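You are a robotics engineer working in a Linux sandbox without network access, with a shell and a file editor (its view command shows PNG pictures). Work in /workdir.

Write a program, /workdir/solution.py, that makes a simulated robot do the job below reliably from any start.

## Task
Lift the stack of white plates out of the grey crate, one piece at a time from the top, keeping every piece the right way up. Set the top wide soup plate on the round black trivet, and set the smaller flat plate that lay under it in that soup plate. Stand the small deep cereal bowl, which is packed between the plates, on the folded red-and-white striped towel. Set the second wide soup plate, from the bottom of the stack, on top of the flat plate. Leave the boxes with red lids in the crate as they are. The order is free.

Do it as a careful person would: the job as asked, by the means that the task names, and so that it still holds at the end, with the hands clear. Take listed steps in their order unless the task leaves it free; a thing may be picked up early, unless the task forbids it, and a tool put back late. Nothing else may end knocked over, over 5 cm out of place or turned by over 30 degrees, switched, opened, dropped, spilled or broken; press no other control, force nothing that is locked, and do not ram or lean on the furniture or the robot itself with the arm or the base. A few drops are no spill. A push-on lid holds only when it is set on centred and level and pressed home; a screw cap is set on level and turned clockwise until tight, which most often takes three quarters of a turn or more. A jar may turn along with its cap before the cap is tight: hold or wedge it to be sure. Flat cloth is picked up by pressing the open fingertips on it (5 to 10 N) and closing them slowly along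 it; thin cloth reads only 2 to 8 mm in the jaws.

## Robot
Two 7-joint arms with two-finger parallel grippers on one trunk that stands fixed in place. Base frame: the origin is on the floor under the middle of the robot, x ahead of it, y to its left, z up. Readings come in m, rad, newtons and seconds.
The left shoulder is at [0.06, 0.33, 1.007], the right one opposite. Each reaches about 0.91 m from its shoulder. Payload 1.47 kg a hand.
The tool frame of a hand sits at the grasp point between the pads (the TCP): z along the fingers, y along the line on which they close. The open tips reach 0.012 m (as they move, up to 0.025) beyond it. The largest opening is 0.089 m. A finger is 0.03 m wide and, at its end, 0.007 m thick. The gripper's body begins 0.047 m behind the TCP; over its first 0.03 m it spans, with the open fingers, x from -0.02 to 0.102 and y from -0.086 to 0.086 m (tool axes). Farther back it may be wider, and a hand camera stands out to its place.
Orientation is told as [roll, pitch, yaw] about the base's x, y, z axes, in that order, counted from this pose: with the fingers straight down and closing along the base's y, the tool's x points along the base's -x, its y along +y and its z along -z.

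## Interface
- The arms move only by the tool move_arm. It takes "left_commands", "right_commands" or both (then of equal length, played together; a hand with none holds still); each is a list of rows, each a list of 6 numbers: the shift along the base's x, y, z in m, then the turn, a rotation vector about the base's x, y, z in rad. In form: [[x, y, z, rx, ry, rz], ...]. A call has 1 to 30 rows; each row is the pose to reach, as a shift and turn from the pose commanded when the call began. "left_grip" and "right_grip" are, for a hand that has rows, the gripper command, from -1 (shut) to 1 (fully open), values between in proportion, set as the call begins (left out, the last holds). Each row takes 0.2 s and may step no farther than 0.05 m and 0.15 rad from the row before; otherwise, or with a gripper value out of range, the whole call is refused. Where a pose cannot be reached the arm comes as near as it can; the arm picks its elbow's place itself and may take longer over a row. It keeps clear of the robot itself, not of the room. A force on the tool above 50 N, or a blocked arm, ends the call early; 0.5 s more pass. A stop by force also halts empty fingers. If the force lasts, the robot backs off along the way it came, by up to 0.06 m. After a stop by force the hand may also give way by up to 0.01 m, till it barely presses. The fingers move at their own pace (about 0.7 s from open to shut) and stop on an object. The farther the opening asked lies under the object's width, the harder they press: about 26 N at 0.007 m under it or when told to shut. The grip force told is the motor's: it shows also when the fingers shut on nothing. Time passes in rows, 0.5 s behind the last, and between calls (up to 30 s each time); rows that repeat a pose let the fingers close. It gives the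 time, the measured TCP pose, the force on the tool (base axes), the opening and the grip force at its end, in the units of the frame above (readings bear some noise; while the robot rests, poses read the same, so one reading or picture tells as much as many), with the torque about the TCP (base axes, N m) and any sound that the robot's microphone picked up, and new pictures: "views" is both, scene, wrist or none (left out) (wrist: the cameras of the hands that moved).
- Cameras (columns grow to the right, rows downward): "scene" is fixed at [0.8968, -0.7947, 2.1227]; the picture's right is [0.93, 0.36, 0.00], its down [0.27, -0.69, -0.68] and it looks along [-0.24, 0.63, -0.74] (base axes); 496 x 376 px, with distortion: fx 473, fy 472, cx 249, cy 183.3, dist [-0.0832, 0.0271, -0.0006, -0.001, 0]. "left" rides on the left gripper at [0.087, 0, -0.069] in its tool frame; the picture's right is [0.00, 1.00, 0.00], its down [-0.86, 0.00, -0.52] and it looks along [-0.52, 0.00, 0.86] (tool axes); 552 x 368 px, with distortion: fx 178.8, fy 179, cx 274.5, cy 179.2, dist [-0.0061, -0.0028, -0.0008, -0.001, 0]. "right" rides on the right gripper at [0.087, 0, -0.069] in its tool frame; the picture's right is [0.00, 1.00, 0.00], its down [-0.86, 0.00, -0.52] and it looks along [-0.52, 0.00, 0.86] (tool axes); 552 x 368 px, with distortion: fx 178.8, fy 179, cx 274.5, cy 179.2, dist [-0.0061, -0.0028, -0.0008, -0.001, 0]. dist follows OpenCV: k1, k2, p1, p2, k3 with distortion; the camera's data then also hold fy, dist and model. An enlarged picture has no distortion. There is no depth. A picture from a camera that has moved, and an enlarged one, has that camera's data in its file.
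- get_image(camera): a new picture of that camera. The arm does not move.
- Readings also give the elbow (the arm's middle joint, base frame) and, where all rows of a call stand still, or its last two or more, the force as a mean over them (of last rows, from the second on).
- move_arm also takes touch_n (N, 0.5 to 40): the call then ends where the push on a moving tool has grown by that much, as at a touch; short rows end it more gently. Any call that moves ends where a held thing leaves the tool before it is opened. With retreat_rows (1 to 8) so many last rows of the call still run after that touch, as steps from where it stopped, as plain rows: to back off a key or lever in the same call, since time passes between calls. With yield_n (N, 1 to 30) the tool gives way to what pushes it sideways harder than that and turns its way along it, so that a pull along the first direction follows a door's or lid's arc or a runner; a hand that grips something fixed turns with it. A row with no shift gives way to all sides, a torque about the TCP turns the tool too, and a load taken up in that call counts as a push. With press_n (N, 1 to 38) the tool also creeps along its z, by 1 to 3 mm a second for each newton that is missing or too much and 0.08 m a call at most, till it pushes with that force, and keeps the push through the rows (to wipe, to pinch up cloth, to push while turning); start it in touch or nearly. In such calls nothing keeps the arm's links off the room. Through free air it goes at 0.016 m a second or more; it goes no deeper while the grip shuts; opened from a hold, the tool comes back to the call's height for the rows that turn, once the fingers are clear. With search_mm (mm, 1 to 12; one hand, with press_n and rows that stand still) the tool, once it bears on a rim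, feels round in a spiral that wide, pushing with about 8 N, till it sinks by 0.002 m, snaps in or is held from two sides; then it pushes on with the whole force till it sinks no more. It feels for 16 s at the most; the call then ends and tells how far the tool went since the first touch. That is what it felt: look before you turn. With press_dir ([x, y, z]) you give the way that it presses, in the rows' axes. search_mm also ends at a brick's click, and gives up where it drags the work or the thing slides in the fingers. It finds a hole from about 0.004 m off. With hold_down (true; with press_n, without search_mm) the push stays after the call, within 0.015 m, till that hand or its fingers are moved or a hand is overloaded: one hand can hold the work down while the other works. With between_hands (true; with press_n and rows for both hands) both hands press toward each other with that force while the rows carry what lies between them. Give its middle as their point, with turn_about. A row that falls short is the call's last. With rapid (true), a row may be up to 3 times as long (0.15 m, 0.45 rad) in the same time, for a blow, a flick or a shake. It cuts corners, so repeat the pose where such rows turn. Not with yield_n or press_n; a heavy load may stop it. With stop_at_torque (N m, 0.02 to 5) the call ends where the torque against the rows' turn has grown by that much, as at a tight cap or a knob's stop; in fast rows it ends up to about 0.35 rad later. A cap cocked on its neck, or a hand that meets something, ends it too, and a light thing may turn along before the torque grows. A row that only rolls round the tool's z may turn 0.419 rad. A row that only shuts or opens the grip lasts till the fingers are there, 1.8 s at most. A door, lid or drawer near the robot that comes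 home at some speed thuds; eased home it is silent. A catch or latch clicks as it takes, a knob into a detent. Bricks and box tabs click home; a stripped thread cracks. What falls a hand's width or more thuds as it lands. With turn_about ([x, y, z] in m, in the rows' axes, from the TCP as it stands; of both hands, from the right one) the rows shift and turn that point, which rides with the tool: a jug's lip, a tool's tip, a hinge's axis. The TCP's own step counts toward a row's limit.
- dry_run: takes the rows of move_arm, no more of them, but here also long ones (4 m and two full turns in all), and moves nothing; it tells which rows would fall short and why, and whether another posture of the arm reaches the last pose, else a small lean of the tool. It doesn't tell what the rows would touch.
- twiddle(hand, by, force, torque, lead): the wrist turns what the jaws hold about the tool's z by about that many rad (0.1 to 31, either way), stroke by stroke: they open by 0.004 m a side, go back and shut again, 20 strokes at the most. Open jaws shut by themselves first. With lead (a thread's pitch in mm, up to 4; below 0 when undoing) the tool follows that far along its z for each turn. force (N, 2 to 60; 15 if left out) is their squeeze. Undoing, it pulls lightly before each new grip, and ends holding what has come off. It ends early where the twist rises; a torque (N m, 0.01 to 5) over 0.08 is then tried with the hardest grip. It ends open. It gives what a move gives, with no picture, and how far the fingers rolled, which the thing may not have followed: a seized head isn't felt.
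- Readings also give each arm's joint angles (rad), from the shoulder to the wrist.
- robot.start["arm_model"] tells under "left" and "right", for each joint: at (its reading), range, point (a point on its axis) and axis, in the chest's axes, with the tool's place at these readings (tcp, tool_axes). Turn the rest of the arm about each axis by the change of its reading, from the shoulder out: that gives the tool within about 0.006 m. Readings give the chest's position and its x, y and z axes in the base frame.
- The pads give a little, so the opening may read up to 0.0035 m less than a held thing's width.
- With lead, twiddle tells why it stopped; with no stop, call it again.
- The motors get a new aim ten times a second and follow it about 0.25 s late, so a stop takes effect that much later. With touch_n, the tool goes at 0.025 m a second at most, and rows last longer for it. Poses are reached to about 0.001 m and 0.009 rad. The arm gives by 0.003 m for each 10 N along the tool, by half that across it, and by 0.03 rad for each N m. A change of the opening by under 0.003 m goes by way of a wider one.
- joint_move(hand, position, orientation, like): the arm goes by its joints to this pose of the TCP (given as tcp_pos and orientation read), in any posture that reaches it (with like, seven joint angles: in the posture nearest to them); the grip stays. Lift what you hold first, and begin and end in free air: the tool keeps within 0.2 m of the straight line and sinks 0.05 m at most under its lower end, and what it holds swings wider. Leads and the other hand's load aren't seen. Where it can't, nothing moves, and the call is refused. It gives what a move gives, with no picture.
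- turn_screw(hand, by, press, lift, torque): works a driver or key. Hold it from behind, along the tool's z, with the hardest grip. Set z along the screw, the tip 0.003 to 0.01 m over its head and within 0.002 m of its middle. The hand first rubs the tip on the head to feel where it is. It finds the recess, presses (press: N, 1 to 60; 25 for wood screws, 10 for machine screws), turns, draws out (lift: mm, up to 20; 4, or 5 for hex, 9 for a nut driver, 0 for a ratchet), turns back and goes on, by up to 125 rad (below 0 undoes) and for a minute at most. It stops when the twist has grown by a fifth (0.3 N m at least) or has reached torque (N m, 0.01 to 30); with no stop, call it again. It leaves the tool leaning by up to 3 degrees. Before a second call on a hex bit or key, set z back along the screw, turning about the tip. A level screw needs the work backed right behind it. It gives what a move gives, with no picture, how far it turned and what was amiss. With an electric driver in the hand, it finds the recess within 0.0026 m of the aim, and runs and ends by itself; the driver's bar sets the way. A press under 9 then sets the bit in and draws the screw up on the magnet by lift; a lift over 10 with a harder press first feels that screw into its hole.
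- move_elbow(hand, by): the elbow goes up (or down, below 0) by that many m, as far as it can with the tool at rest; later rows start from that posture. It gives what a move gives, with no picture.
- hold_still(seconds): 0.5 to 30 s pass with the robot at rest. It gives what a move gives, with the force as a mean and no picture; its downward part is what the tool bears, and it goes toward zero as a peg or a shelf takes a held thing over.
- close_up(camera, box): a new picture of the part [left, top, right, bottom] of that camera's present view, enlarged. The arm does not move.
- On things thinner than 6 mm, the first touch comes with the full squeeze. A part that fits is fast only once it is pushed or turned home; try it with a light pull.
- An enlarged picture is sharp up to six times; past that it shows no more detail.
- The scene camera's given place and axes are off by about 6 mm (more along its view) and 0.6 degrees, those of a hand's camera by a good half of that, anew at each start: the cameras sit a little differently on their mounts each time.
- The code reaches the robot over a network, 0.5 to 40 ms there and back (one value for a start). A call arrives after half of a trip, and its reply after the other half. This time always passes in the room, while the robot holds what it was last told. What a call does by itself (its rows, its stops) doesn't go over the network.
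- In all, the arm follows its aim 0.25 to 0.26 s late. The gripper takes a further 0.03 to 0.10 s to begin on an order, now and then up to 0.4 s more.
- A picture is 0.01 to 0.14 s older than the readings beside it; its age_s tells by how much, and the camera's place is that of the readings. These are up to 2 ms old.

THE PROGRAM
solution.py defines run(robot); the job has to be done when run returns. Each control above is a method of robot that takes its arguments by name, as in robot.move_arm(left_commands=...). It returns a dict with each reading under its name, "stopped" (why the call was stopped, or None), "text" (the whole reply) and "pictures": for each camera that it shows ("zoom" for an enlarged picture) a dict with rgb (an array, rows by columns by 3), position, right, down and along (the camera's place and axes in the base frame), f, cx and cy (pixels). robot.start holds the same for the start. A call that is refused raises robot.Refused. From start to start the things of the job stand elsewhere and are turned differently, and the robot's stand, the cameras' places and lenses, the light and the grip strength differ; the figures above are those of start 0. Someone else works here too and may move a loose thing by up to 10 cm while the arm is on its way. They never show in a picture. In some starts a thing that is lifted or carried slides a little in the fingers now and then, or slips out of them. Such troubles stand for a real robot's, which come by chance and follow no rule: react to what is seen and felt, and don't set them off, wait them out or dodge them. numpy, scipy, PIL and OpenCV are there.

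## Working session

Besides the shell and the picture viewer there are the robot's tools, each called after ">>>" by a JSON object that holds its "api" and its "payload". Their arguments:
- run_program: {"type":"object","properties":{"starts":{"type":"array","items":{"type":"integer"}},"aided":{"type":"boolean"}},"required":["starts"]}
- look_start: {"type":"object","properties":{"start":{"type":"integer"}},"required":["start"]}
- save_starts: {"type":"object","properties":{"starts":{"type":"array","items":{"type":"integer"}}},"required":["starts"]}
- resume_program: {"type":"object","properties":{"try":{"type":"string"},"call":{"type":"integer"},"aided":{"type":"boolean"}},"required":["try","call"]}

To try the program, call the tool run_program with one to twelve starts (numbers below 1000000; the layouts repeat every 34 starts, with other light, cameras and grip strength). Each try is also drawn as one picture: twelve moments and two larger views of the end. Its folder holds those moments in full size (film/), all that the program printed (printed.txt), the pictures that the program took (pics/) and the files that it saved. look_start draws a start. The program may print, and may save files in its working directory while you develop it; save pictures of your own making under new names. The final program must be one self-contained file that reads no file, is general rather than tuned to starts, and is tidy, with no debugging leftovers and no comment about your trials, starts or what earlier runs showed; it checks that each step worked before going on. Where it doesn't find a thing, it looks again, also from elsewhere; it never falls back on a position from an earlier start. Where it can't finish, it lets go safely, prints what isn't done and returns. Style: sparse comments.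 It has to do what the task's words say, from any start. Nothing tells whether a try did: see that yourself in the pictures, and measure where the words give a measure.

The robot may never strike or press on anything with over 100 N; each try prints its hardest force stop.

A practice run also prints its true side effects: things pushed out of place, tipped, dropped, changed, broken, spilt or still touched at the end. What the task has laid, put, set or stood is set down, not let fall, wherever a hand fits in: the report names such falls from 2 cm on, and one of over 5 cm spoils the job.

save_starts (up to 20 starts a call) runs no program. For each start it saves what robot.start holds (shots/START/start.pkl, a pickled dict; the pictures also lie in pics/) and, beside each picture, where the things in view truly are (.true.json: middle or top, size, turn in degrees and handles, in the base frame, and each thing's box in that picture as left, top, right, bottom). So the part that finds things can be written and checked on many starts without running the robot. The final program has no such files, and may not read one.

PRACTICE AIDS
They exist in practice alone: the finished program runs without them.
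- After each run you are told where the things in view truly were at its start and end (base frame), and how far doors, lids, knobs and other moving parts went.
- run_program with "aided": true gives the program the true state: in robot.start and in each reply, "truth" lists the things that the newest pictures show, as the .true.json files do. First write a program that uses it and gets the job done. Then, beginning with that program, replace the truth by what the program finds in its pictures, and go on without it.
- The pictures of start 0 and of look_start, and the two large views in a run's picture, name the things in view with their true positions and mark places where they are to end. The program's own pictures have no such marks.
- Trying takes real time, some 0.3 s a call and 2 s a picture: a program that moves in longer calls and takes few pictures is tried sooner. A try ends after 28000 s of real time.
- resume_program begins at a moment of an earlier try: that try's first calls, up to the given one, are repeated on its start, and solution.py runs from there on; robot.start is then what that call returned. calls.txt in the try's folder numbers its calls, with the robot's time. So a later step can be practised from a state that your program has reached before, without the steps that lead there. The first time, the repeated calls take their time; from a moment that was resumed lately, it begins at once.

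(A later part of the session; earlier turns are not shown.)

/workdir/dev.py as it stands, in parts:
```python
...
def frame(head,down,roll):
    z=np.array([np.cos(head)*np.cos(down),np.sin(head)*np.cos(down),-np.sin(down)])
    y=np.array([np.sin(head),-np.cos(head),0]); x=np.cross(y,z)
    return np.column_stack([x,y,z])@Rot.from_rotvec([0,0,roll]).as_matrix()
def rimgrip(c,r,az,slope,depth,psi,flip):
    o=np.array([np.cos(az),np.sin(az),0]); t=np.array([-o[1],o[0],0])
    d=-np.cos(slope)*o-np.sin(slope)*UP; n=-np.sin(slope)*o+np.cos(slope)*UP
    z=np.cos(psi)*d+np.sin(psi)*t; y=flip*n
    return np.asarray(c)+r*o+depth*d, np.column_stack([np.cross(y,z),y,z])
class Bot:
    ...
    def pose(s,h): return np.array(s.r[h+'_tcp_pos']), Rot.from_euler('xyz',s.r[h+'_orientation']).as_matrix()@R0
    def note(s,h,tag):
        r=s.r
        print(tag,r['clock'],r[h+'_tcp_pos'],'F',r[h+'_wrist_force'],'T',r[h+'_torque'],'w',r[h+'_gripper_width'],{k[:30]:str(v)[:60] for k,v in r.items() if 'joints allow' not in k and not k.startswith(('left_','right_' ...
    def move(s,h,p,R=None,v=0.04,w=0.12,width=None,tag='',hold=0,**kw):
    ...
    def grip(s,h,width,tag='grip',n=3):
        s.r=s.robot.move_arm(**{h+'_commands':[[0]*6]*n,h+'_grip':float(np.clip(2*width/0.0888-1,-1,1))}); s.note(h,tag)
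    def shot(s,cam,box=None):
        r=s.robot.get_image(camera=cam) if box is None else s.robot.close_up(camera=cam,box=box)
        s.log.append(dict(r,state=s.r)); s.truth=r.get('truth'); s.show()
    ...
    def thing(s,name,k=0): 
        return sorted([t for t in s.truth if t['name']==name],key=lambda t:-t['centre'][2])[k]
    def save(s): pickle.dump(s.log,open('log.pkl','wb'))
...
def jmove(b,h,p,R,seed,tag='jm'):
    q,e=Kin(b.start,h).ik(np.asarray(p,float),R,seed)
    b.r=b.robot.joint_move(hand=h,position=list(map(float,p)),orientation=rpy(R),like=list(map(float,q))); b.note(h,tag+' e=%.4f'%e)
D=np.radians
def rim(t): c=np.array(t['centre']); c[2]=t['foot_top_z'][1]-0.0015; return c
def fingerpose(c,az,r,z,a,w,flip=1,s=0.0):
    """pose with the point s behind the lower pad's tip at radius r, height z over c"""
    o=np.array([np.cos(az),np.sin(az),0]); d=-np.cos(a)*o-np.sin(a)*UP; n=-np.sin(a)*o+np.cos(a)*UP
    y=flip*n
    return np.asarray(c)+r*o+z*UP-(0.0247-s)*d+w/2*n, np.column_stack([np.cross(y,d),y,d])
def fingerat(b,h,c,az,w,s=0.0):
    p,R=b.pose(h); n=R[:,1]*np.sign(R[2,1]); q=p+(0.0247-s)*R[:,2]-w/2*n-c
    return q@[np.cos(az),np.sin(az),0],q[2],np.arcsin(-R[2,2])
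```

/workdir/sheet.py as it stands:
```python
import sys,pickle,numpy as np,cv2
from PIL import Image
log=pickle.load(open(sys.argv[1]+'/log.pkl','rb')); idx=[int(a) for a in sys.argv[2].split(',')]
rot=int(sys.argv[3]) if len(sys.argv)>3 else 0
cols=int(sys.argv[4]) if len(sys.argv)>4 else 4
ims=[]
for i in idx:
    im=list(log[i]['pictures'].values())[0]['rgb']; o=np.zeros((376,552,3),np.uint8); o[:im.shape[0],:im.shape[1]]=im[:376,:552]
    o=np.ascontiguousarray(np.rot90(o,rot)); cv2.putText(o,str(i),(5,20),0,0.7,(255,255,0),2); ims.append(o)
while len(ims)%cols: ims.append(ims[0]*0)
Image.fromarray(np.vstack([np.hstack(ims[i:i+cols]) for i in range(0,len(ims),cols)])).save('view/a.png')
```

```bash
cd /workdir; head -27 runs/008_start1/printed.txt | cut -c1-220; python3 sheet.py runs/008_start1 1,2,4,5,6,9,16,24 0 4; python3 -c "
from PIL import Image
im=Image.open('view/a.png'); im.resize((im.width*3//4,im.height*3//4),Image.LANCZOS).save('view/a.png')"
```

```text
       cereal b [0.7, -0.08, 1.129] t0 | dish soa [1.01, 0.28, 1.022] t0 | folded t [0.555, 0.272, 0.918] t0 | oblong b [0.7, -0.08, 1.081] t0 | side pla [0.823, 0.253, 0.949] t3 | square b [0.7, -0.08, 1.013] t0 | strip
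park 71.4 [0.3509, 0.5993, 1.3013] F [-0.3, 0.3, -0.6] T [-0.02, -0.01, 0.03] w 0.0255 {}
[[ 0.46517556  0.70192304  0.53936606]
 [ 0.68838674 -0.66990883  0.27811123]
 [ 0.55653876  0.2419219  -0.79481973]]
jm e=0.0000 75.2 [0.6055, -0.0534, 1.2464] F [0.0, 1.1, -0.4] T [0.01, 0.01, 0.0] w 0.0888 {}
pre 76.2 [0.6209, -0.0444, 1.194] F [-1.0, -0.6, 0.8] T [0.0, 0.0, 0.02] w 0.0298 {}
       plastic  [0.7, -0.08, 0.995] t0
in 77.9 [0.649, -0.0313, 1.1543] F [0.7, -0.5, 0.3] T [0.0, 0.0, 0.01] w 0.0298 {}
grip 78.8 [0.6491, -0.0316, 1.1544] F [0.1, -0.1, 0.2] T [-0.01, 0.02, 0.02] w 0.0137 {}
grip 80.1 [0.6496, -0.031, 1.1538] F [0.1, 0.1, 0.1] T [0.13, 0.13, 0.03] w 0.013 {}
       cereal b [0.705, -0.076, 1.13] t1
lift 82.9 [0.6484, -0.0309, 1.2131] F [0.7, -0.2, -2.7] T [0.13, 0.17, 0.0] w 0.013 {}
       cereal b [0.704, -0.076, 1.19] t2 | striped  [0.7, -0.08, 1.114] t0
over 87.6 [0.4863, 0.2892, 1.2133] F [-0.3, -1.4, -3.6] T [0.0, 0.22, 0.02] w 0.013 {}
       cereal b [0.557, 0.277, 1.19] t2
down 90.9 [0.4857, 0.2907, 1.0064] F [-0.7, -0.4, -3.6] T [0.04, 0.25, 0.0] w 0.013 {}
       cereal b [0.556, 0.278, 0.983] t2
touch 94.2 [0.4863, 0.2897, 0.9851] F [0.1, 0.4, -2.4] T [0.05, 0.19, -0.02] w 0.013 {'stopped in row 14 (right hand)': 'the force on the tool changed by as much as was asked; the c'}
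       cereal b [0.557, 0.278, 0.961] t1
grip 95.5 [0.4862, 0.2897, 0.9851] F [-0.4, 0.8, -0.8] T [0.01, -0.02, -0.02] w 0.0241 {}
out 97.4 [0.4657, 0.2593, 1.0322] F [-0.4, -0.1, 0.2] T [0.02, -0.04, -0.02] w 0.0241 {}
       cereal b [0.557, 0.277, 0.961] t0
up 99.3 [0.4646, 0.2592, 1.2651] F [-0.4, -1.4, -0.1] T [-0.02, 0.01, -0.03] w 0.0241 {'right hand out of reach, appro': 'row 6 (row 6: the arm is stretched; short by 0.005 m and 0.0'}
park 104.0 [0.3499, -0.4507, 1.3004] F [-0.3, -0.1, -0.8] T [0.02, 0.01, 0.0] w 0.0241 {}
unpark 107.3 [0.4496, 0.2505, 1.3006] F [-0.6, -0.4, 0.5] T [-0.04, 0.04, 0.0] w 0.0255 {}
to 109.4 [0.5453, 0.0196, 1.2103] F [0.3, -0.3, -0.4] T [0.04, 0.01, 0.03] w 0.0255 {}
```

View /workdir/view/a.png

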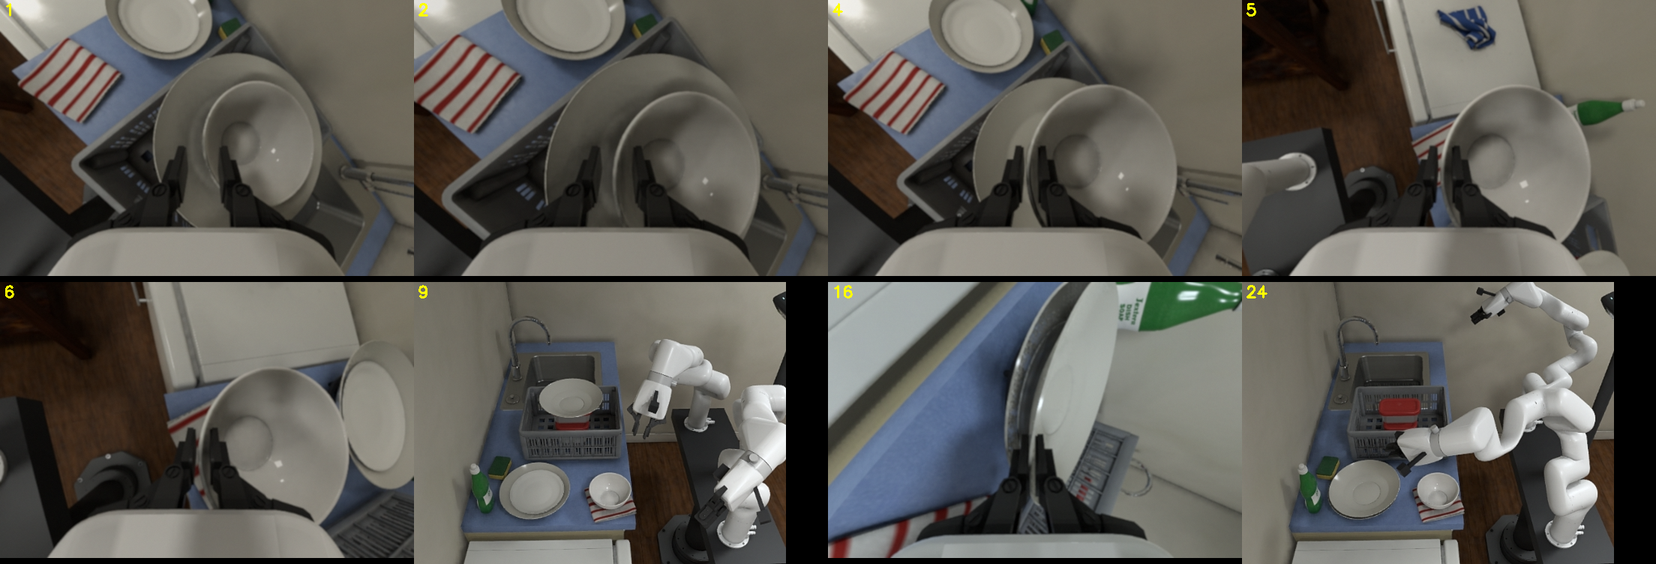

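```bash
cd /workdir; cat > aided.py <<'E'
import sys; sys.path.insert(0,'/workdir')
from dev import *
SH={'left':np.array([.06,.33,1.007]),'right':np.array([.06,-.33,1.007])}
HAND=np.array([[0,.018,-.03,.02],[0,-.018,-.03,.02],[0,.047,-.055,.022],[0,-.047,-.055,.022],[0,.02,-.095,.042],[0,-.02,-.095,.042],[0,0,-.14,.045],[0,0,-.19,.05],[0,0,-.25,.06],[.087,0,-.078,.03]])
def wrist(h,p,R):
    z=R[:,2]; w=p-0.247*z-SH[h]; side=w-(w@z)*z
    return w-0.076*side/np.linalg.norm(side)
def reach(h,p,R): return np.linalg.norm(wrist(h,p,R))
def balls(h,p,R):
    w=wrist(h,p,R); d=min(np.linalg.norm(w),0.648); u=w/np.linalg.norm(w); a=(d*d+0.2977**2-0.351**2)/(2*d)
    up=UP-u[2]*u; e=a*u+np.sqrt(max(0.2977**2-a*a,0))*up/np.linalg.norm(up)
    return np.vstack([np.c_[p+HAND[:,:3]@R.T,HAND[:,3]]]+[np.r_[SH[h]+w+(e-w)*k,0.06] for k in (0,.25,.5)])
def dist(obs,B):
    best=B[:,2]-0.91-B[:,3]
    for o in obs:
        if o[0]=='cyl': d=np.linalg.norm(B[:,:2]-o[1],axis=1)-o[2]
        else:
            q=np.abs(B[:,:2]-o[1])-o[2]; d=np.linalg.norm(np.maximum(q,0),axis=1)+np.minimum(q.max(1),0)
        e=B[:,2]-o[3]
        best=np.minimum(best,np.hypot(np.maximum(d,0),np.maximum(e,0))+np.minimum(np.maximum(d,e),0)-B[:,3])
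    return best.min()
def camframe(pos,head,down):
    R=frame(head,down-D(31),0); return np.array(pos)-R@[0.087,0,-0.069],R
def bowlgrip(c,az,psi):
    p,R=rimgrip(c,0.073,az,D(76),0.008,psi,1)
    if R[2,0]<0: R=R@np.diag([-1,-1,1.])
    return p-0.011*np.sin(psi)*np.array([-np.sin(az),np.cos(az),0]),R
class Lost(Exception): pass
def run(robot):
    b=Bot(robot); b.shot('scene')
    def look(h,tag,zoom=None):
        b.shot(h); b.log[-1]['tag']=tag
        if zoom is not None: b.shot(h,zoom); b.log[-1]['tag']=tag+'_zoom'
        for t in b.truth: known[t['name']]=t
    known={}
    jmove(b,'right',*camframe([0.33,-0.42,1.45],D(35),D(45)),[0.5,-0.5,0,1.6,0,0.5,0]); look('right','survey',[156,160,396,320])
    jmove(b,'left',*camframe([0.38,0.25,1.45],D(-20),D(48)),[0.3,-0.5,0,1.6,0,0.5,0]); look('left','survey',[156,160,396,320])
    def obstacles():
        return [('box',np.array(known['plastic crate']['centre'][:2]),np.array([.2,.15]),1.08),('cyl',np.array(known['dish soap']['centre'][:2]),0.04,1.135)]
    def carry(h,*a,**k):
        r=b.move(h,*a,**k)
        if (r['stopped'] and 'touch_n' not in k) or r[h+'_gripper_width']<0.002: raise Lost
    def pick(h,name,gripf,w,bias):
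        for tries in range(3):
            c=rim(b.thing(name)); p,R=gripf(c)
            b.move(h,p-0.09*R[:,2]+[0,0,.05],R,tag='to',width=w); look(h,'view '+name)
            if np.linalg.norm(rim(b.thing(name))-c)>0.003: continue
            p=p+bias*R[:,1]*np.sign(R[2,1])
            b.move(h,p-0.055*R[:,2],R,tag='pre'); look(h,'pre '+name)
            if np.linalg.norm(rim(b.thing(name))-c)<=0.003: break
        b.move(h,p,R,v=0.005,touch_n=4,tag='in')
        b.grip(h,0.013 if name!='cereal bowl' else 0.02,n=1); b.grip(h,0); b.shot(h)
        carry(h,p+[0,0,0.05],R,v=0.008,hold=3,tag='lift'); look(h,'lift '+name)
        return c,p,R
    def place(h,c,p,R,dest,rad,zrim,obs,tilt,touch,name):
        def turned(c2,az,tilt):
            az0=np.arctan2(*(p-c)[1::-1]); Q=Rot.from_rotvec(-tilt*np.array([-np.sin(az),np.cos(az),0])).as_matrix()@Rot.from_rotvec([0,0,az-az0]).as_matrix()
            return c2+Q@(p-c),Q@R
        def plan():
            c2=np.r_[dest(),zrim]; best=None
            for az in D(np.arange(0,360,4)):
                p2,R2=turned(c2,az,0); hi=p2+[0,0,0.18]
                cost=10*max(0,reach(h,hi,R2)-0.63)+10*max(0,0.03-dist(obs,balls(h,p2,R2)))+0.3*reach(h,p2,R2)
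                if best is None or cost<best[0]: best=cost,az,reach(h,hi,R2),dist(obs,balls(h,p2,R2))
            print('plan',np.round(best,3)); return c2,best[1]
        c2,az=plan(); p2,R2=turned(c2,az,0); z=b.pose(h)[0][2]
        while reach(h,np.r_[p2[:2],z],R2)>0.63 and z>p2[2]+0.17: z-=0.01
        a,Ra=b.pose(h); mid=a+0.7*(np.r_[p2[:2],a[2]]-a); Rm=Rot.from_rotvec(0.7*Rot.from_matrix(R2@Ra.T).as_rotvec()).as_matrix()@Ra
        while reach(h,mid,Rm)>0.63: mid[0]-=0.01
        carry(h,mid,Rm,v=0.02,tag='mid'); look(h,'mid '+name)
        c2,az=plan(); p2,R2=turned(c2,az,0)
        carry(h,[p2[0],p2[1],z],R2,v=0.02,hold=3,tag='over'); look(h,'over '+name)
        c2,az=plan(); p2,R2=turned(c2,az,0)
        carry(h,p2+[0,0,0.11],R2,v=0.02,hold=3,tag='hover'); look(h,'hover '+name)
        c2,az=plan(); p2,R2=turned(c2,az,tilt)
        carry(h,p2+[0,0,0.035],R2,v=0.02,hold=3,tag='down'); look(h,'down '+name)
        carry(h,p2-[0,0,.015],R2,v=0.003,touch_n=touch,tag='touch'); b.shot(h)
        return c2,az
    def leave(h,d,name):
        p,R=b.pose(h)
        b.move(h,p-d*R[:,2],R,v=0.01,tag='out')
        p,R=b.pose(h); p[0]-=0.04; p[2]=1.17
        if h=='left': R=frame(np.arctan2(R[1,2],R[0,2]),D(36),-np.pi/2)
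        b.move(h,p,R,tag='up'); look(h,'after '+name)
        if h=='left': b.move(h,*camframe([0.38,0.25,1.45],D(-20),D(48)),tag='home')
        else: b.move(h,[0.45,0.05,1.3],R,tag='back'); b.move(h,*camframe([0.33,-0.42,1.45],D(35),D(45)),tag='home')
        look(h,'survey')
    def facing(c): return np.arctan2(0.33-c[1],0.06-c[0])
    def clear(c):
        c=np.array(c[:2]); best=None
        for dx in np.arange(-.03,.031,.002):
            for dy in np.arange(-.03,.031,.002):
                cost=np.hypot(dx,dy)+5*max(0,0.012-dist(obstacles(),np.array([[c[0]+dx,c[1]+dy,1.05,0.128]])))
                if best is None or cost<best[0]: best=cost,c+[dx,dy]
        return best[1]
    wall=lambda r:(r-0.128)*0.727
    low=lambda: np.array(b.thing('striped soup bowl',-1)['centre'][:2])
    try:
        h='left'; n='striped soup bowl'
        c,p,R=pick(h,n,lambda c:rimgrip(c,0.128,facing(c),D(35),0.010,0,1),0.028,0.003)
        place(h,c,p,R,lambda:clear(known['trivet']['centre']),0.128,0.9745,obstacles(),0,3,'top')
        b.grip(h,0.022); leave(h,0.05,'top')
        c,p,R=pick(h,'side plate',lambda c:rimgrip(c,0.1,facing(c),D(23),-0.003,0,1),0.024,0.002)
        c2,a2=place(h,c,p,R,low,0.1,0.972,obstacles(),D(11),2.5,'flat'); c0=np.r_[low(),0.976]
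        r,z,a=fingerat(b,h,c0,a2,0.004,0.021)
        b.move(h,*fingerpose(c0,a2,r,z,a,0.012,s=0.021),width=0.012,tag='open')
        b.move(h,*fingerpose(c0,a2,r,z-0.003,D(48),0.012,s=0.021),w=0.05,tag='pivot')
        b.move(h,*fingerpose(c0,a2,r,z-0.003,D(48),0.026,s=0.021),width=0.026,tag='open')
        for r,a in [(0.090,62),(0.110,62)]:
            b.move(h,*fingerpose(c0,a2,r,wall(r)+0.015,D(a),0.026),v=0.003,w=0.05,tag='slide %.3f'%r); b.shot(h)
        leave(h,0.03,'flat')
        b.move('left',[0.33,0.58,1.33],frame(0,D(20),0),tag='park'); h='right'; look(h,'survey')
        plates=('cyl',low(),0.128,0.976)
        def gb(c):
            best=None; t=np.r_[known['folded tea towel']['centre'][:2],0.993]
            for psi in range(25,56,5):
                g=[min(((reach(h,bowlgrip(q,az,-D(psi))[0]+[0,0,dz],bowlgrip(q,az,-D(psi))[1]),az) for az in D(np.arange(0,360,4)))) for q,dz in((c,0.05),(t,0.18))]
                if max(g[0][0],g[1][0])<0.625: break
            print('psi',psi,g); return bowlgrip(c,g[0][1],-D(psi))
        c,p,R=pick(h,'cereal bowl',gb,0.034,0)
        place(h,c,p,R,lambda:known['folded tea towel']['centre'][:2],0.075,0.9935,obstacles()+[plates],0,2.5,'bowl')
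        b.grip(h,0.028); leave(h,0.05,'bowl')
        h='left'; b.move(h,*camframe([0.38,0.25,1.45],D(-20),D(48)),tag='home'); look(h,'survey')
        c,p,R=pick(h,n,lambda c:rimgrip(c,0.128,facing(c),D(35),0.010,0,1),0.028,0.003)
        c2,a2=place(h,c,p,R,low,0.128,0.997,obstacles()+[('cyl',np.array(known['cereal bowl']['centre'][:2]),0.075,0.995)],D(6),3,'last'); c0=np.r_[low(),0.976]
        r,z,a=fingerat(b,h,c0,a2,0.004,0.034)
        b.move(h,*fingerpose(c0,a2,r,z,a,0.012,s=0.034),width=0.012,tag='open'); b.shot(h)
        for r,a,g in [(0.112,45,.018),(0.132,50,.016)]:
            b.move(h,*fingerpose(c0,a2,r,wall(r)+g,D(a),0.016),width=0.016,v=0.003,w=0.05,tag='slide %.3f'%r); b.shot(h)
        leave(h,0.03,'last')
    except Lost:
        print('LOST'); look(h,'lost'); look('scene','lost'); b.r=robot.hold_still(seconds=2); b.note(h,'wait'); look('left','lost'); look('right','lost')
    finally:
        b.shot('scene'); b.save()
        print('\n'*3+'.'*3000)
E
cp aided.py solution.py
```

```text
(no output)
```

>>> {"api": "run_program", "payload": {"starts": [0,2,9,12], "aided": true}}

```text
start 0: the program crashed; ended at 0 s after 2 calls; force stops 0; side effects: none; picture: runs/009_start0/film.png
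truly, at the start (base frame, m): striped soup bowl middle [0.759, -0.125, 1.188], turned 0.0 degrees; trivet middle [0.862, 0.148, 0.919], turned 14.0 degrees; side plate middle [0.75, -0.13, 1.168], turned 0.0 degrees; cereal bowl middle [0.75, -0.13, 1.129], turned 0.0 degrees; folded tea towel middle [0.619, 0.24, 0.918], turned -15.0 degrees; striped soup bowl middle [0.75, -0.13, 1.113], turned 0.0 degrees
truly, at the end (base frame, m): striped soup bowl middle [0.759, -0.125, 1.188], turned 0.0 degrees; trivet middle [0.862, 0.148, 0.919], turned 14.0 degrees; side plate middle [0.75, -0.13, 1.168], turned 0.0 degrees; cereal bowl middle [0.75, -0.13, 1.129], turned 0.0 degrees; folded tea towel middle [0.619, 0.24, 0.918], turned -15.0 degrees; striped soup bowl middle [0.75, -0.13, 1.113], turned 0.0 degrees
       cereal b [0.75, -0.13, 1.129] t0 | folded t [0.619, 0.24, 0.918] t0 | side pla [0.75, -0.13, 1.168] t0 | striped  [0.75, -0.13, 1.113] t0 | striped  [0.759, -0.125, 1.188] t0 | trivet [0.862, 0.148, 0.919] t0
Traceback (most recent call last):
  File "solution.py", line 36, in run
    jmove(b,'right',*camframe([0.33,-0.42,1.45],D(35),D(45)),[0.5,-0.5,0,1.6,0,0.5,0]); look('right','survey',[156,160,396,320])
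    ~~~~~^^^^^^^^^^^^^^^^^^^^^^^^^^^^^^^^^^^^^^^^^^^^^^^^^^^^^^^^^^^^^^^^^^^^^^^^^^^^^
  File "/workdir/dev.py", line 48, in jmove
    b.r=b.robot.joint_move(hand=h,position=list(map(float,p)),orientation=rpy(R),like=list(map(float,q))); b.note(h,tag+' e=%.4f'%e)
        ~~~~~~~~~~~~~~~~~~^^^^^^^^^^^^^^^^^^^^^^^^^^^^^^^^^^^^^^^^^^^^^^^^^^^^^^^^^^^^^^^^^^^^^^^^^^^^^^^
Refused: it found no way there; nothing moved

start 2: the program crashed; ended at 0 s after 2 calls; force stops 0; side effects: none; picture: runs/009_start2/film.png
truly, at the start (base frame, m): striped soup bowl middle [0.809, -0.175, 1.188], turned 0.0 degrees; trivet middle [0.89, 0.152, 0.919], turned 40.0 degrees; side plate middle [0.8, -0.18, 1.168], turned 0.0 degrees; cereal bowl middle [0.8, -0.18, 1.129], turned 0.0 degrees; folded tea towel middle [0.665, 0.15, 0.918], turned 0.0 degrees; striped soup bowl middle [0.8, -0.18, 1.113], turned 0.0 degrees
truly, at the end (base frame, m): striped soup bowl middle [0.809, -0.175, 1.188], turned 0.0 degrees; trivet middle [0.89, 0.152, 0.919], turned 40.0 degrees; side plate middle [0.8, -0.18, 1.168], turned 0.0 degrees; cereal bowl middle [0.8, -0.18, 1.129], turned 0.0 degrees; folded tea towel middle [0.665, 0.15, 0.918], turned 0.0 degrees; striped soup bowl middle [0.8, -0.18, 1.113], turned 0.0 degrees
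       cereal b [0.8, -0.18, 1.129] t0 | folded t [0.665, 0.15, 0.918] t0 | side pla [0.8, -0.18, 1.168] t0 | striped  [0.8, -0.18, 1.113] t0 | striped  [0.809, -0.175, 1.188] t0 | trivet [0.89, 0.152, 0.919] t0
Traceback (most recent call last):
  File "solution.py", line 36, in run
    jmove(b,'right',*camframe([0.33,-0.42,1.45],D(35),D(45)),[0.5,-0.5,0,1.6,0,0.5,0]); look('right','survey',[156,160,396,320])
    ~~~~~^^^^^^^^^^^^^^^^^^^^^^^^^^^^^^^^^^^^^^^^^^^^^^^^^^^^^^^^^^^^^^^^^^^^^^^^^^^^^
  File "/workdir/dev.py", line 48, in jmove
    b.r=b.robot.joint_move(hand=h,position=list(map(float,p)),orientation=rpy(R),like=list(map(float,q))); b.note(h,tag+' e=%.4f'%e)
        ~~~~~~~~~~~~~~~~~~^^^^^^^^^^^^^^^^^^^^^^^^^^^^^^^^^^^^^^^^^^^^^^^^^^^^^^^^^^^^^^^^^^^^^^^^^^^^^^^
Refused: it found no way there; nothing moved

start 9: the program crashed; ended at 0 s after 2 calls; force stops 0; side effects: none; picture: runs/009_start9/film.png
truly, at the start (base frame, m): striped soup bowl middle [0.759, -0.125, 1.188], turned 0.0 degrees; trivet middle [0.915, 0.233, 0.919], turned -170.0 degrees; side plate middle [0.75, -0.13, 1.168], turned 0.0 degrees; cereal bowl middle [0.75, -0.13, 1.129], turned 0.0 degrees; folded tea towel middle [0.616, 0.177, 0.918], turned 62.0 degrees; striped soup bowl middle [0.75, -0.13, 1.113], turned 0.0 degrees
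truly, at the end (base frame, m): striped soup bowl middle [0.759, -0.125, 1.188], turned 0.0 degrees; trivet middle [0.915, 0.233, 0.919], turned -170.0 degrees; side plate middle [0.75, -0.13, 1.168], turned 0.0 degrees; cereal bowl middle [0.75, -0.13, 1.129], turned 0.0 degrees; folded tea towel middle [0.616, 0.177, 0.918], turned 62.0 degrees; striped soup bowl middle [0.75, -0.13, 1.113], turned 0.0 degrees
       cereal b [0.75, -0.13, 1.129] t0 | folded t [0.616, 0.177, 0.918] t0 | side pla [0.75, -0.13, 1.168] t0 | striped  [0.75, -0.13, 1.113] t0 | striped  [0.759, -0.125, 1.188] t0 | trivet [0.915, 0.233, 0.919] t0
Traceback (most recent call last):
  File "solution.py", line 36, in run
    jmove(b,'right',*camframe([0.33,-0.42,1.45],D(35),D(45)),[0.5,-0.5,0,1.6,0,0.5,0]); look('right','survey',[156,160,396,320])
    ~~~~~^^^^^^^^^^^^^^^^^^^^^^^^^^^^^^^^^^^^^^^^^^^^^^^^^^^^^^^^^^^^^^^^^^^^^^^^^^^^^
  File "/workdir/dev.py", line 48, in jmove
    b.r=b.robot.joint_move(hand=h,position=list(map(float,p)),orientation=rpy(R),like=list(map(float,q))); b.note(h,tag+' e=%.4f'%e)
        ~~~~~~~~~~~~~~~~~~^^^^^^^^^^^^^^^^^^^^^^^^^^^^^^^^^^^^^^^^^^^^^^^^^^^^^^^^^^^^^^^^^^^^^^^^^^^^^^^
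Refused: it found no way there; nothing moved

start 12: the program crashed; ended at 0 s after 2 calls; force stops 0; side effects: none; picture: runs/009_start12/film.png
truly, at the start (base frame, m): striped soup bowl middle [0.809, -0.075, 1.188], turned 0.0 degrees; trivet middle [0.931, 0.287, 0.919], turned -103.0 degrees; side plate middle [0.8, -0.08, 1.168], turned 0.0 degrees; cereal bowl middle [0.8, -0.08, 1.129], turned 0.0 degrees; folded tea towel middle [0.68, 0.261, 0.918], turned -2.0 degrees; striped soup bowl middle [0.8, -0.08, 1.113], turned 0.0 degrees
truly, at the end (base frame, m): striped soup bowl middle [0.809, -0.075, 1.188], turned 0.0 degrees; trivet middle [0.931, 0.287, 0.919], turned -103.0 degrees; side plate middle [0.8, -0.08, 1.168], turned 0.0 degrees; cereal bowl middle [0.8, -0.08, 1.129], turned 0.0 degrees; folded tea towel middle [0.68, 0.261, 0.918], turned -2.0 degrees; striped soup bowl middle [0.8, -0.08, 1.113], turned 0.0 degrees
       cereal b [0.8, -0.08, 1.129] t0 | folded t [0.68, 0.261, 0.918] t0 | side pla [0.8, -0.08, 1.168] t0 | striped  [0.8, -0.08, 1.113] t0 | striped  [0.809, -0.075, 1.188] t0 | trivet [0.931, 0.287, 0.919] t0
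Traceback (most recent call last):
  File "solution.py", line 36, in run
    jmove(b,'right',*camframe([0.33,-0.42,1.45],D(35),D(45)),[0.5,-0.5,0,1.6,0,0.5,0]); look('right','survey',[156,160,396,320])
    ~~~~~^^^^^^^^^^^^^^^^^^^^^^^^^^^^^^^^^^^^^^^^^^^^^^^^^^^^^^^^^^^^^^^^^^^^^^^^^^^^^
  File "/workdir/dev.py", line 48, in jmove
    b.r=b.robot.joint_move(hand=h,position=list(map(float,p)),orientation=rpy(R),like=list(map(float,q))); b.note(h,tag+' e=%.4f'%e)
        ~~~~~~~~~~~~~~~~~~^^^^^^^^^^^^^^^^^^^^^^^^^^^^^^^^^^^^^^^^^^^^^^^^^^^^^^^^^^^^^^^^^^^^^^^^^^^^^^^
Refused: it found no way there; nothing moved
```

```bash
cd /workdir; python3 - <<'E'
s=open('aided.py').read()
s=s.replace("""    jmove(b,'right',*camframe([0.33,-0.42,1.45],D(35),D(45)),[0.5,-0.5,0,1.6,0,0.5,0]);""","""    def unroll(h):
        m=robot.start['arm_model'][h]; p,R=b.pose(h)
        b.move(h,p,Rot.from_rotvec(-m['at'][6]*np.array(m['axis'][6])).as_matrix()@R,tag='unroll',w=0.14); print(b.r[h+'_joint angles'])
    unroll('right'); b.move('right',*camframe([0.33,-0.42,1.45],D(35),D(45))); print(b.r['right_joint angles']);""")
s=s.replace("""    jmove(b,'left',*camframe([0.38,0.25,1.45],D(-20),D(48)),[0.3,-0.5,0,1.6,0,0.5,0]);""","""    unroll('left'); b.move('left',*camframe([0.38,0.25,1.45],D(-20),D(48))); print(b.r['left_joint angles']);""")
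s=s.replace("print('\\n'*3+'.'*3000)","pass")
s=s.replace("def run(robot):\n","def run(robot):\n    sys.stdout=open('trace.txt','w',buffering=1)\n")
open('aided.py','w').write(s)
E
cp aided.py solution.py
```

```text
(no output)
```

>>> {"api": "run_program", "payload": {"starts": [0,2,12], "aided": true}}

```text
start 0: the program crashed; ended at 29 s after 20 calls; force stops 0; side effects: spare bowl is still touched; picture: runs/010_start0/film.png
truly, at the start (base frame, m): striped soup bowl middle [0.759, -0.125, 1.188], turned 0.0 degrees; trivet middle [0.862, 0.148, 0.919], turned 14.0 degrees; side plate middle [0.75, -0.13, 1.168], turned 0.0 degrees; cereal bowl middle [0.75, -0.13, 1.129], turned 0.0 degrees; folded tea towel middle [0.619, 0.24, 0.918], turned -15.0 degrees; striped soup bowl middle [0.75, -0.13, 1.113], turned 0.0 degrees
truly, at the end (base frame, m): striped soup bowl middle [0.758, -0.125, 1.245], turned 0.0 degrees; trivet middle [0.862, 0.148, 0.919], turned 14.0 degrees; side plate middle [0.75, -0.13, 1.168], turned 0.0 degrees; cereal bowl middle [0.75, -0.13, 1.129], turned 0.0 degrees; folded tea towel middle [0.619, 0.24, 0.918], turned -15.0 degrees; striped soup bowl middle [0.75, -0.13, 1.113], turned 0.0 degrees; oblong box lid middle [0.75, -0.13, 1.081], turned 0.0 degrees; food box middle [0.75, -0.13, 1.052], turned 0.0 degrees; square box lid middle [0.75, -0.13, 1.013], turned 0.0 degrees; plastic crate middle [0.75, -0.13, 0.995], turned 0.0 degrees; soup box middle [0.75, -0.13, 0.968], turned 0.0 degrees
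Traceback (most recent call last):
  File "solution.py", line 105, in run
    place(h,c,p,R,lambda:clear(known['trivet']['centre']),0.128,0.9745,obstacles(),0,3,'top')
                                                                       ~~~~~~~~~^^
  File "solution.py", line 43, in obstacles
    return [('box',np.array(known['plastic crate']['centre'][:2]),np.array([.2,.15]),1.08),('cyl',np.array(known['dish soap']['centre'][:2]),0.04,1.135)]
                                                                                                           ~~~~~^^^^^^^^^^^^^
KeyError: 'dish soap'

start 2: the program crashed; ended at 30 s after 20 calls; force stops 0; side effects: spare bowl is still touched; picture: runs/010_start2/film.png
truly, at the start (base frame, m): striped soup bowl middle [0.809, -0.175, 1.188], turned 0.0 degrees; trivet middle [0.89, 0.152, 0.919], turned 40.0 degrees; side plate middle [0.8, -0.18, 1.168], turned 0.0 degrees; cereal bowl middle [0.8, -0.18, 1.129], turned 0.0 degrees; folded tea towel middle [0.665, 0.15, 0.918], turned 0.0 degrees; striped soup bowl middle [0.8, -0.18, 1.113], turned 0.0 degrees
truly, at the end (base frame, m): striped soup bowl middle [0.808, -0.176, 1.245], turned 0.0 degrees; trivet middle [0.89, 0.152, 0.919], turned 40.0 degrees; side plate middle [0.8, -0.18, 1.168], turned 0.0 degrees; cereal bowl middle [0.8, -0.18, 1.129], turned 0.0 degrees; folded tea towel middle [0.665, 0.15, 0.918], turned 0.0 degrees; striped soup bowl middle [0.8, -0.18, 1.113], turned 0.0 degrees; oblong box lid middle [0.8, -0.18, 1.081], turned 0.0 degrees; food box middle [0.8, -0.18, 1.052], turned 0.0 degrees; square box lid middle [0.8, -0.18, 1.013], turned 0.0 degrees; plastic crate middle [0.8, -0.18, 0.995], turned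 0.0 degrees; soup box middle [0.8, -0.18, 0.968], turned 0.0 degrees
truly, parts that move: top sink unit drawer slides from 0 (shut) to 475 (open) mm: 0 at the start, 0 to 0 on the way, 0 at the end
Traceback (most recent call last):
  File "solution.py", line 105, in run
    place(h,c,p,R,lambda:clear(known['trivet']['centre']),0.128,0.9745,obstacles(),0,3,'top')
                                                                       ~~~~~~~~~^^
  File "solution.py", line 43, in obstacles
    return [('box',np.array(known['plastic crate']['centre'][:2]),np.array([.2,.15]),1.08),('cyl',np.array(known['dish soap']['centre'][:2]),0.04,1.135)]
                                                                                                           ~~~~~^^^^^^^^^^^^^
KeyError: 'dish soap'

start 12: the program crashed; ended at 28 s after 20 calls; force stops 0; side effects: spare bowl is still touched; picture: runs/010_start12/film.png
truly, at the start (base frame, m): striped soup bowl middle [0.809, -0.075, 1.188], turned 0.0 degrees; trivet middle [0.931, 0.287, 0.919], turned -103.0 degrees; side plate middle [0.8, -0.08, 1.168], turned 0.0 degrees; cereal bowl middle [0.8, -0.08, 1.129], turned 0.0 degrees; folded tea towel middle [0.68, 0.261, 0.918], turned -2.0 degrees; striped soup bowl middle [0.8, -0.08, 1.113], turned 0.0 degrees
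truly, at the end (base frame, m): striped soup bowl middle [0.81, -0.073, 1.239], turned 3.0 degrees; trivet middle [0.931, 0.287, 0.919], turned -103.0 degrees; side plate middle [0.8, -0.08, 1.168], turned 0.0 degrees; cereal bowl middle [0.8, -0.08, 1.129], turned 0.0 degrees; folded tea towel middle [0.68, 0.261, 0.918], turned -2.0 degrees; striped soup bowl middle [0.8, -0.08, 1.113], turned 0.0 degrees; oblong box lid middle [0.8, -0.08, 1.081], turned 0.0 degrees; food box middle [0.8, -0.08, 1.052], turned 0.0 degrees; square box lid middle [0.8, -0.08, 1.013], turned 0.0 degrees; plastic crate middle [0.8, -0.08, 0.995], turned 0.0 degrees; soup box middle [0.8, -0.08, 0.968], turned 0.0 degrees
Traceback (most recent call last):
  File "solution.py", line 105, in run
    place(h,c,p,R,lambda:clear(known['trivet']['centre']),0.128,0.9745,obstacles(),0,3,'top')
                                                                       ~~~~~~~~~^^
  File "solution.py", line 43, in obstacles
    return [('box',np.array(known['plastic crate']['centre'][:2]),np.array([.2,.15]),1.08),('cyl',np.array(known['dish soap']['centre'][:2]),0.04,1.135)]
                                                                                                           ~~~~~^^^^^^^^^^^^^
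KeyError: 'dish soap'
```

```bash
cd /workdir; sed -i "s/np.array(known\['dish soap'\]\['centre'\]\[:2\])/np.array(known['dish soap']['centre'][:2]) if 'dish soap' in known else np.array(known['plastic crate']['centre'][:2])+[.31,.36]/" aided.py; cp aided.py solution.py; cut -c1-200 runs/010_start2/trace.txt | head -20; python3 sheet.py runs/010_start2 1,3,4,5,6,8 0 3
```

```text
       cereal b [0.8, -0.18, 1.129] t0 | folded t [0.665, 0.15, 0.918] t0 | side pla [0.8, -0.18, 1.168] t0 | striped  [0.8, -0.18, 1.113] t0 | striped  [0.809, -0.175, 1.188] t0 | trivet [0.89, 0.152
unroll 4.2 [0.2805, -0.1556, 1.3502] F [0.1, 0.1, 0.5] T [0.06, -0.01, 0.01] w 0.0888 {}
[0.611, -0.141, 0.044, 0.951, 0.01, 2.332, -0.04]
 7.1 [0.3672, -0.3918, 1.3485] F [-0.5, 0.4, -0.3] T [-0.02, -0.01, -0.02] w 0.0888 {}
[0.635, -1.297, -0.539, 2.264, -0.01, 0.843, -0.531]
unroll 11.7 [0.3276, 0.3301, 1.2288] F [0.0, -0.8, -0.2] T [0.0, 0.01, 0.02] w 0.0885 {}
[-0.162, -0.536, 0.091, 1.754, 0.047, 1.923, 0.384]
 14.8 [0.4155, 0.2373, 1.3469] F [-0.5, 0.1, -0.1] T [-0.01, 0.02, 0.04] w 0.0885 {}
[0.251, -0.983, -0.017, 2.382, 0.218, 0.48, -0.237]
to 18.8 [0.6502, -0.067, 1.3079] F [-0.6, -0.4, -0.2] T [0.01, 0.01, 0.0] w 0.0279 {}
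       oblong b [0.8, -0.18, 1.081] t0 | plastic  [0.8, -0.18, 0.995] t0 | square b [0.8, -0.18, 1.013] t0
pre 19.9 [0.672, -0.0838, 1.2402] F [-0.3, -0.7, 0.1] T [0.03, -0.01, 0.0] w 0.0278 {}
in 23.6 [0.7128, -0.1099, 1.2045] F [-0.1, -0.9, 0.4] T [0.0, -0.02, 0.0] w 0.0278 {}
grip 24.5 [0.7129, -0.1099, 1.2047] F [-0.1, 0.1, -0.5] T [-0.02, -0.02, 0.02] w 0.0127 {}
grip 26.6 [0.7128, -0.1097, 1.2038] F [0.2, -0.3, 0.5] T [0.22, 0.29, 0.01] w 0.004 {}
lift 29.9 [0.7113, -0.1099, 1.2579] F [0.7, -0.1, -4.7] T [0.31, 0.51, -0.04] w 0.004 {}
       striped  [0.808, -0.176, 1.245] t2
```

View /workdir/view/a.png

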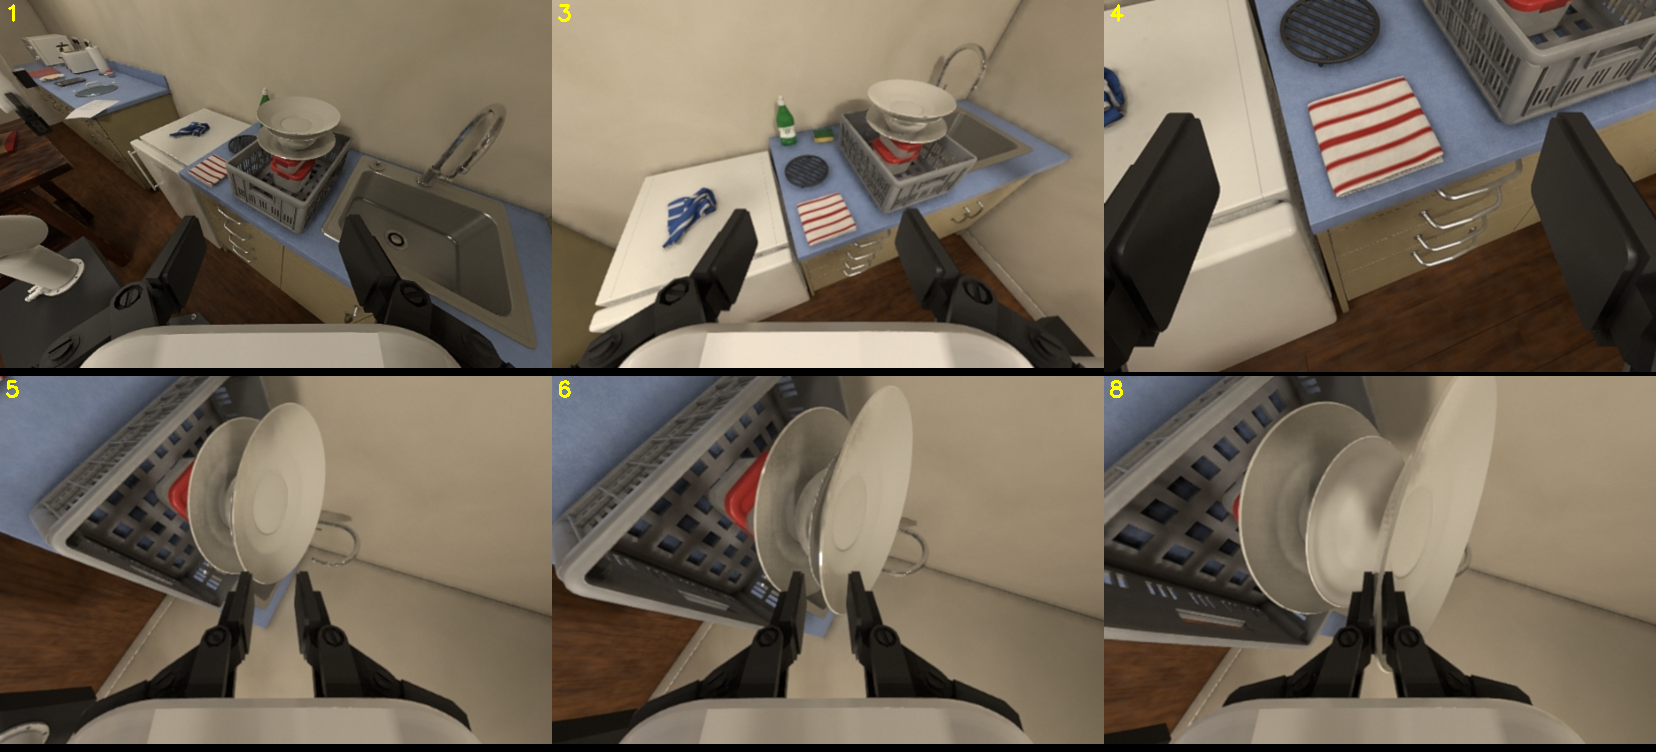

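```bash
cd /workdir; python3 - <<'E'
s=open('aided.py').read()
s=s.replace("""        if zoom is not None: b.shot(h,zoom); b.log[-1]['tag']=tag+'_zoom'
        for t in b.truth: known[t['name']]=t""","""        tr=b.truth
        for t in b.truth: known[t['name']]=t
        if tag=='survey': zoom=[166,40,466,240]
        if tag.startswith('view'): zoom=[126,10,456,270]
        if zoom is not None: b.shot(h,zoom); b.log[-1]['tag']=tag+'_zoom'; b.truth=tr
        for t in b.truth: known[t['name']]=t""")
s=s.replace("look('right','survey',[156,160,396,320])","look('right','survey'); cal('right')").replace("look('left','survey',[156,160,396,320])","look('left','survey'); cal('left')")
s=s.replace("    def unroll(h):","""    def cal(h):
        tr=b.truth; p,R=b.pose(h); b.move(h,p+[-0.02,0,0.12],frame(np.arctan2(R[1,2],R[0,2])*0.3,D(-35),0),tag='cal'); b.shot(h,[166,170,386,316]); b.log[-1]['tag']='cal'; b.move(h,p,R); b.truth=tr
    def unroll(h):""")
s=s.replace("[0.38,0.25,1.45],D(-20),D(48)","[0.42,0.25,1.42],D(-20),D(50)").replace("[0.33,-0.42,1.45],D(35),D(45)","[0.40,-0.40,1.45],D(35),D(48)")
open('aided.py','w').write(s)
E
cp aided.py solution.py
```

```text
(no output)
```

>>> {"api": "run_program", "payload": {"starts": [0,2,12], "aided": true}}

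```text
start 0: the program ran to its end; ended at 187 s after 146 calls; force stops 0; side effects: none; picture: runs/011_start0/film.png
truly, at the start (base frame, m): striped soup bowl middle [0.759, -0.125, 1.188], turned 0.0 degrees; trivet middle [0.862, 0.148, 0.919], turned 14.0 degrees; side plate middle [0.75, -0.13, 1.168], turned 0.0 degrees; cereal bowl middle [0.75, -0.13, 1.129], turned 0.0 degrees; folded tea towel middle [0.619, 0.24, 0.918], turned -15.0 degrees; striped soup bowl middle [0.75, -0.13, 1.113], turned 0.0 degrees
truly, at the end (base frame, m): striped soup bowl middle [0.865, 0.161, 0.952], turned 21.0 degrees; trivet middle [0.862, 0.148, 0.919], turned 14.0 degrees; side plate middle [0.86, 0.161, 0.949], turned 20.0 degrees; cereal bowl middle [0.62, 0.237, 0.961], turned 33.0 degrees; folded tea towel middle [0.619, 0.24, 0.918], turned -15.0 degrees; striped soup bowl middle [0.863, 0.151, 0.969], turned -23.0 degrees
truly, parts that move: top sink unit drawer slides from 0 (shut) to 475 (open) mm: 0 at the start, 0 to 0 on the way, 0 at the end; second sink unit drawer slides from 0 (shut) to 475 (open) mm: 0 at the start, 0 to 0 on the way, 0 at the end

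start 2: the program ran to its end; ended at 183 s after 146 calls; force stops 0; side effects: none; picture: runs/011_start2/film.png
truly, at the start (base frame, m): striped soup bowl middle [0.809, -0.175, 1.188], turned 0.0 degrees; trivet middle [0.89, 0.152, 0.919], turned 40.0 degrees; side plate middle [0.8, -0.18, 1.168], turned 0.0 degrees; cereal bowl middle [0.8, -0.18, 1.129], turned 0.0 degrees; folded tea towel middle [0.665, 0.15, 0.918], turned 0.0 degrees; striped soup bowl middle [0.8, -0.18, 1.113], turned 0.0 degrees
truly, at the end (base frame, m): striped soup bowl middle [0.889, 0.152, 0.952], turned 22.0 degrees; trivet middle [0.89, 0.152, 0.919], turned 40.0 degrees; side plate middle [0.883, 0.153, 0.949], turned 18.0 degrees; cereal bowl middle [0.666, 0.155, 0.961], turned 39.0 degrees; folded tea towel middle [0.665, 0.15, 0.918], turned 0.0 degrees; striped soup bowl middle [0.888, 0.152, 0.969], turned -6.0 degrees
truly, parts that move: top sink unit drawer slides from 0 (shut) to 475 (open) mm: 0 at the start, 0 to 0 on the way, 0 at the end; second sink unit drawer slides from 0 (shut) to 475 (open) mm: 0 at the start, 0 to 0 on the way, 0 at the end

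start 12: the program ran to its end; ended at 119 s after 96 calls; force stops 0; side effects: none; picture: runs/011_start12/film.png
truly, at the start (base frame, m): striped soup bowl middle [0.809, -0.075, 1.188], turned 0.0 degrees; trivet middle [0.931, 0.287, 0.919], turned -103.0 degrees; side plate middle [0.8, -0.08, 1.168], turned 0.0 degrees; cereal bowl middle [0.8, -0.08, 1.129], turned 0.0 degrees; folded tea towel middle [0.68, 0.261, 0.918], turned -2.0 degrees; striped soup bowl middle [0.8, -0.08, 1.113], turned 0.0 degrees
truly, at the end (base frame, m): striped soup bowl middle [0.928, 0.289, 0.952], turned 26.0 degrees; trivet middle [0.931, 0.287, 0.919], turned -103.0 degrees; side plate middle [0.922, 0.289, 0.949], turned 24.0 degrees; cereal bowl middle [0.803, -0.084, 1.129], turned -10.0 degrees; folded tea towel middle [0.68, 0.261, 0.918], turned -2.0 degrees; striped soup bowl middle [0.8, -0.08, 1.113], turned 0.0 degrees; oblong box lid middle [0.8, -0.08, 1.081], turned 0.0 degrees; food box middle [0.8, -0.08, 1.052], turned 0.0 degrees; square box lid middle [0.8, -0.08, 1.013], turned 0.0 degrees; plastic crate middle [0.8, -0.08, 0.995], turned 0.0 degrees; soup box middle [0.8, -0.08, 0.968], turned 0.0 degrees; top sink unit drawer middle [0.815, 0.089, 0.779], slid to 0.0 (shut 0.0, open 0.475)
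truly, parts that move: top sink unit drawer slides from 0 (shut) to 475 (open) mm: 0 at the start, 0 to 0 on the way, 0 at the end; second sink unit drawer slides from 0 (shut) to 475 (open) mm: 0 at the start, 0 to 0 on the way, 0 at the end
```

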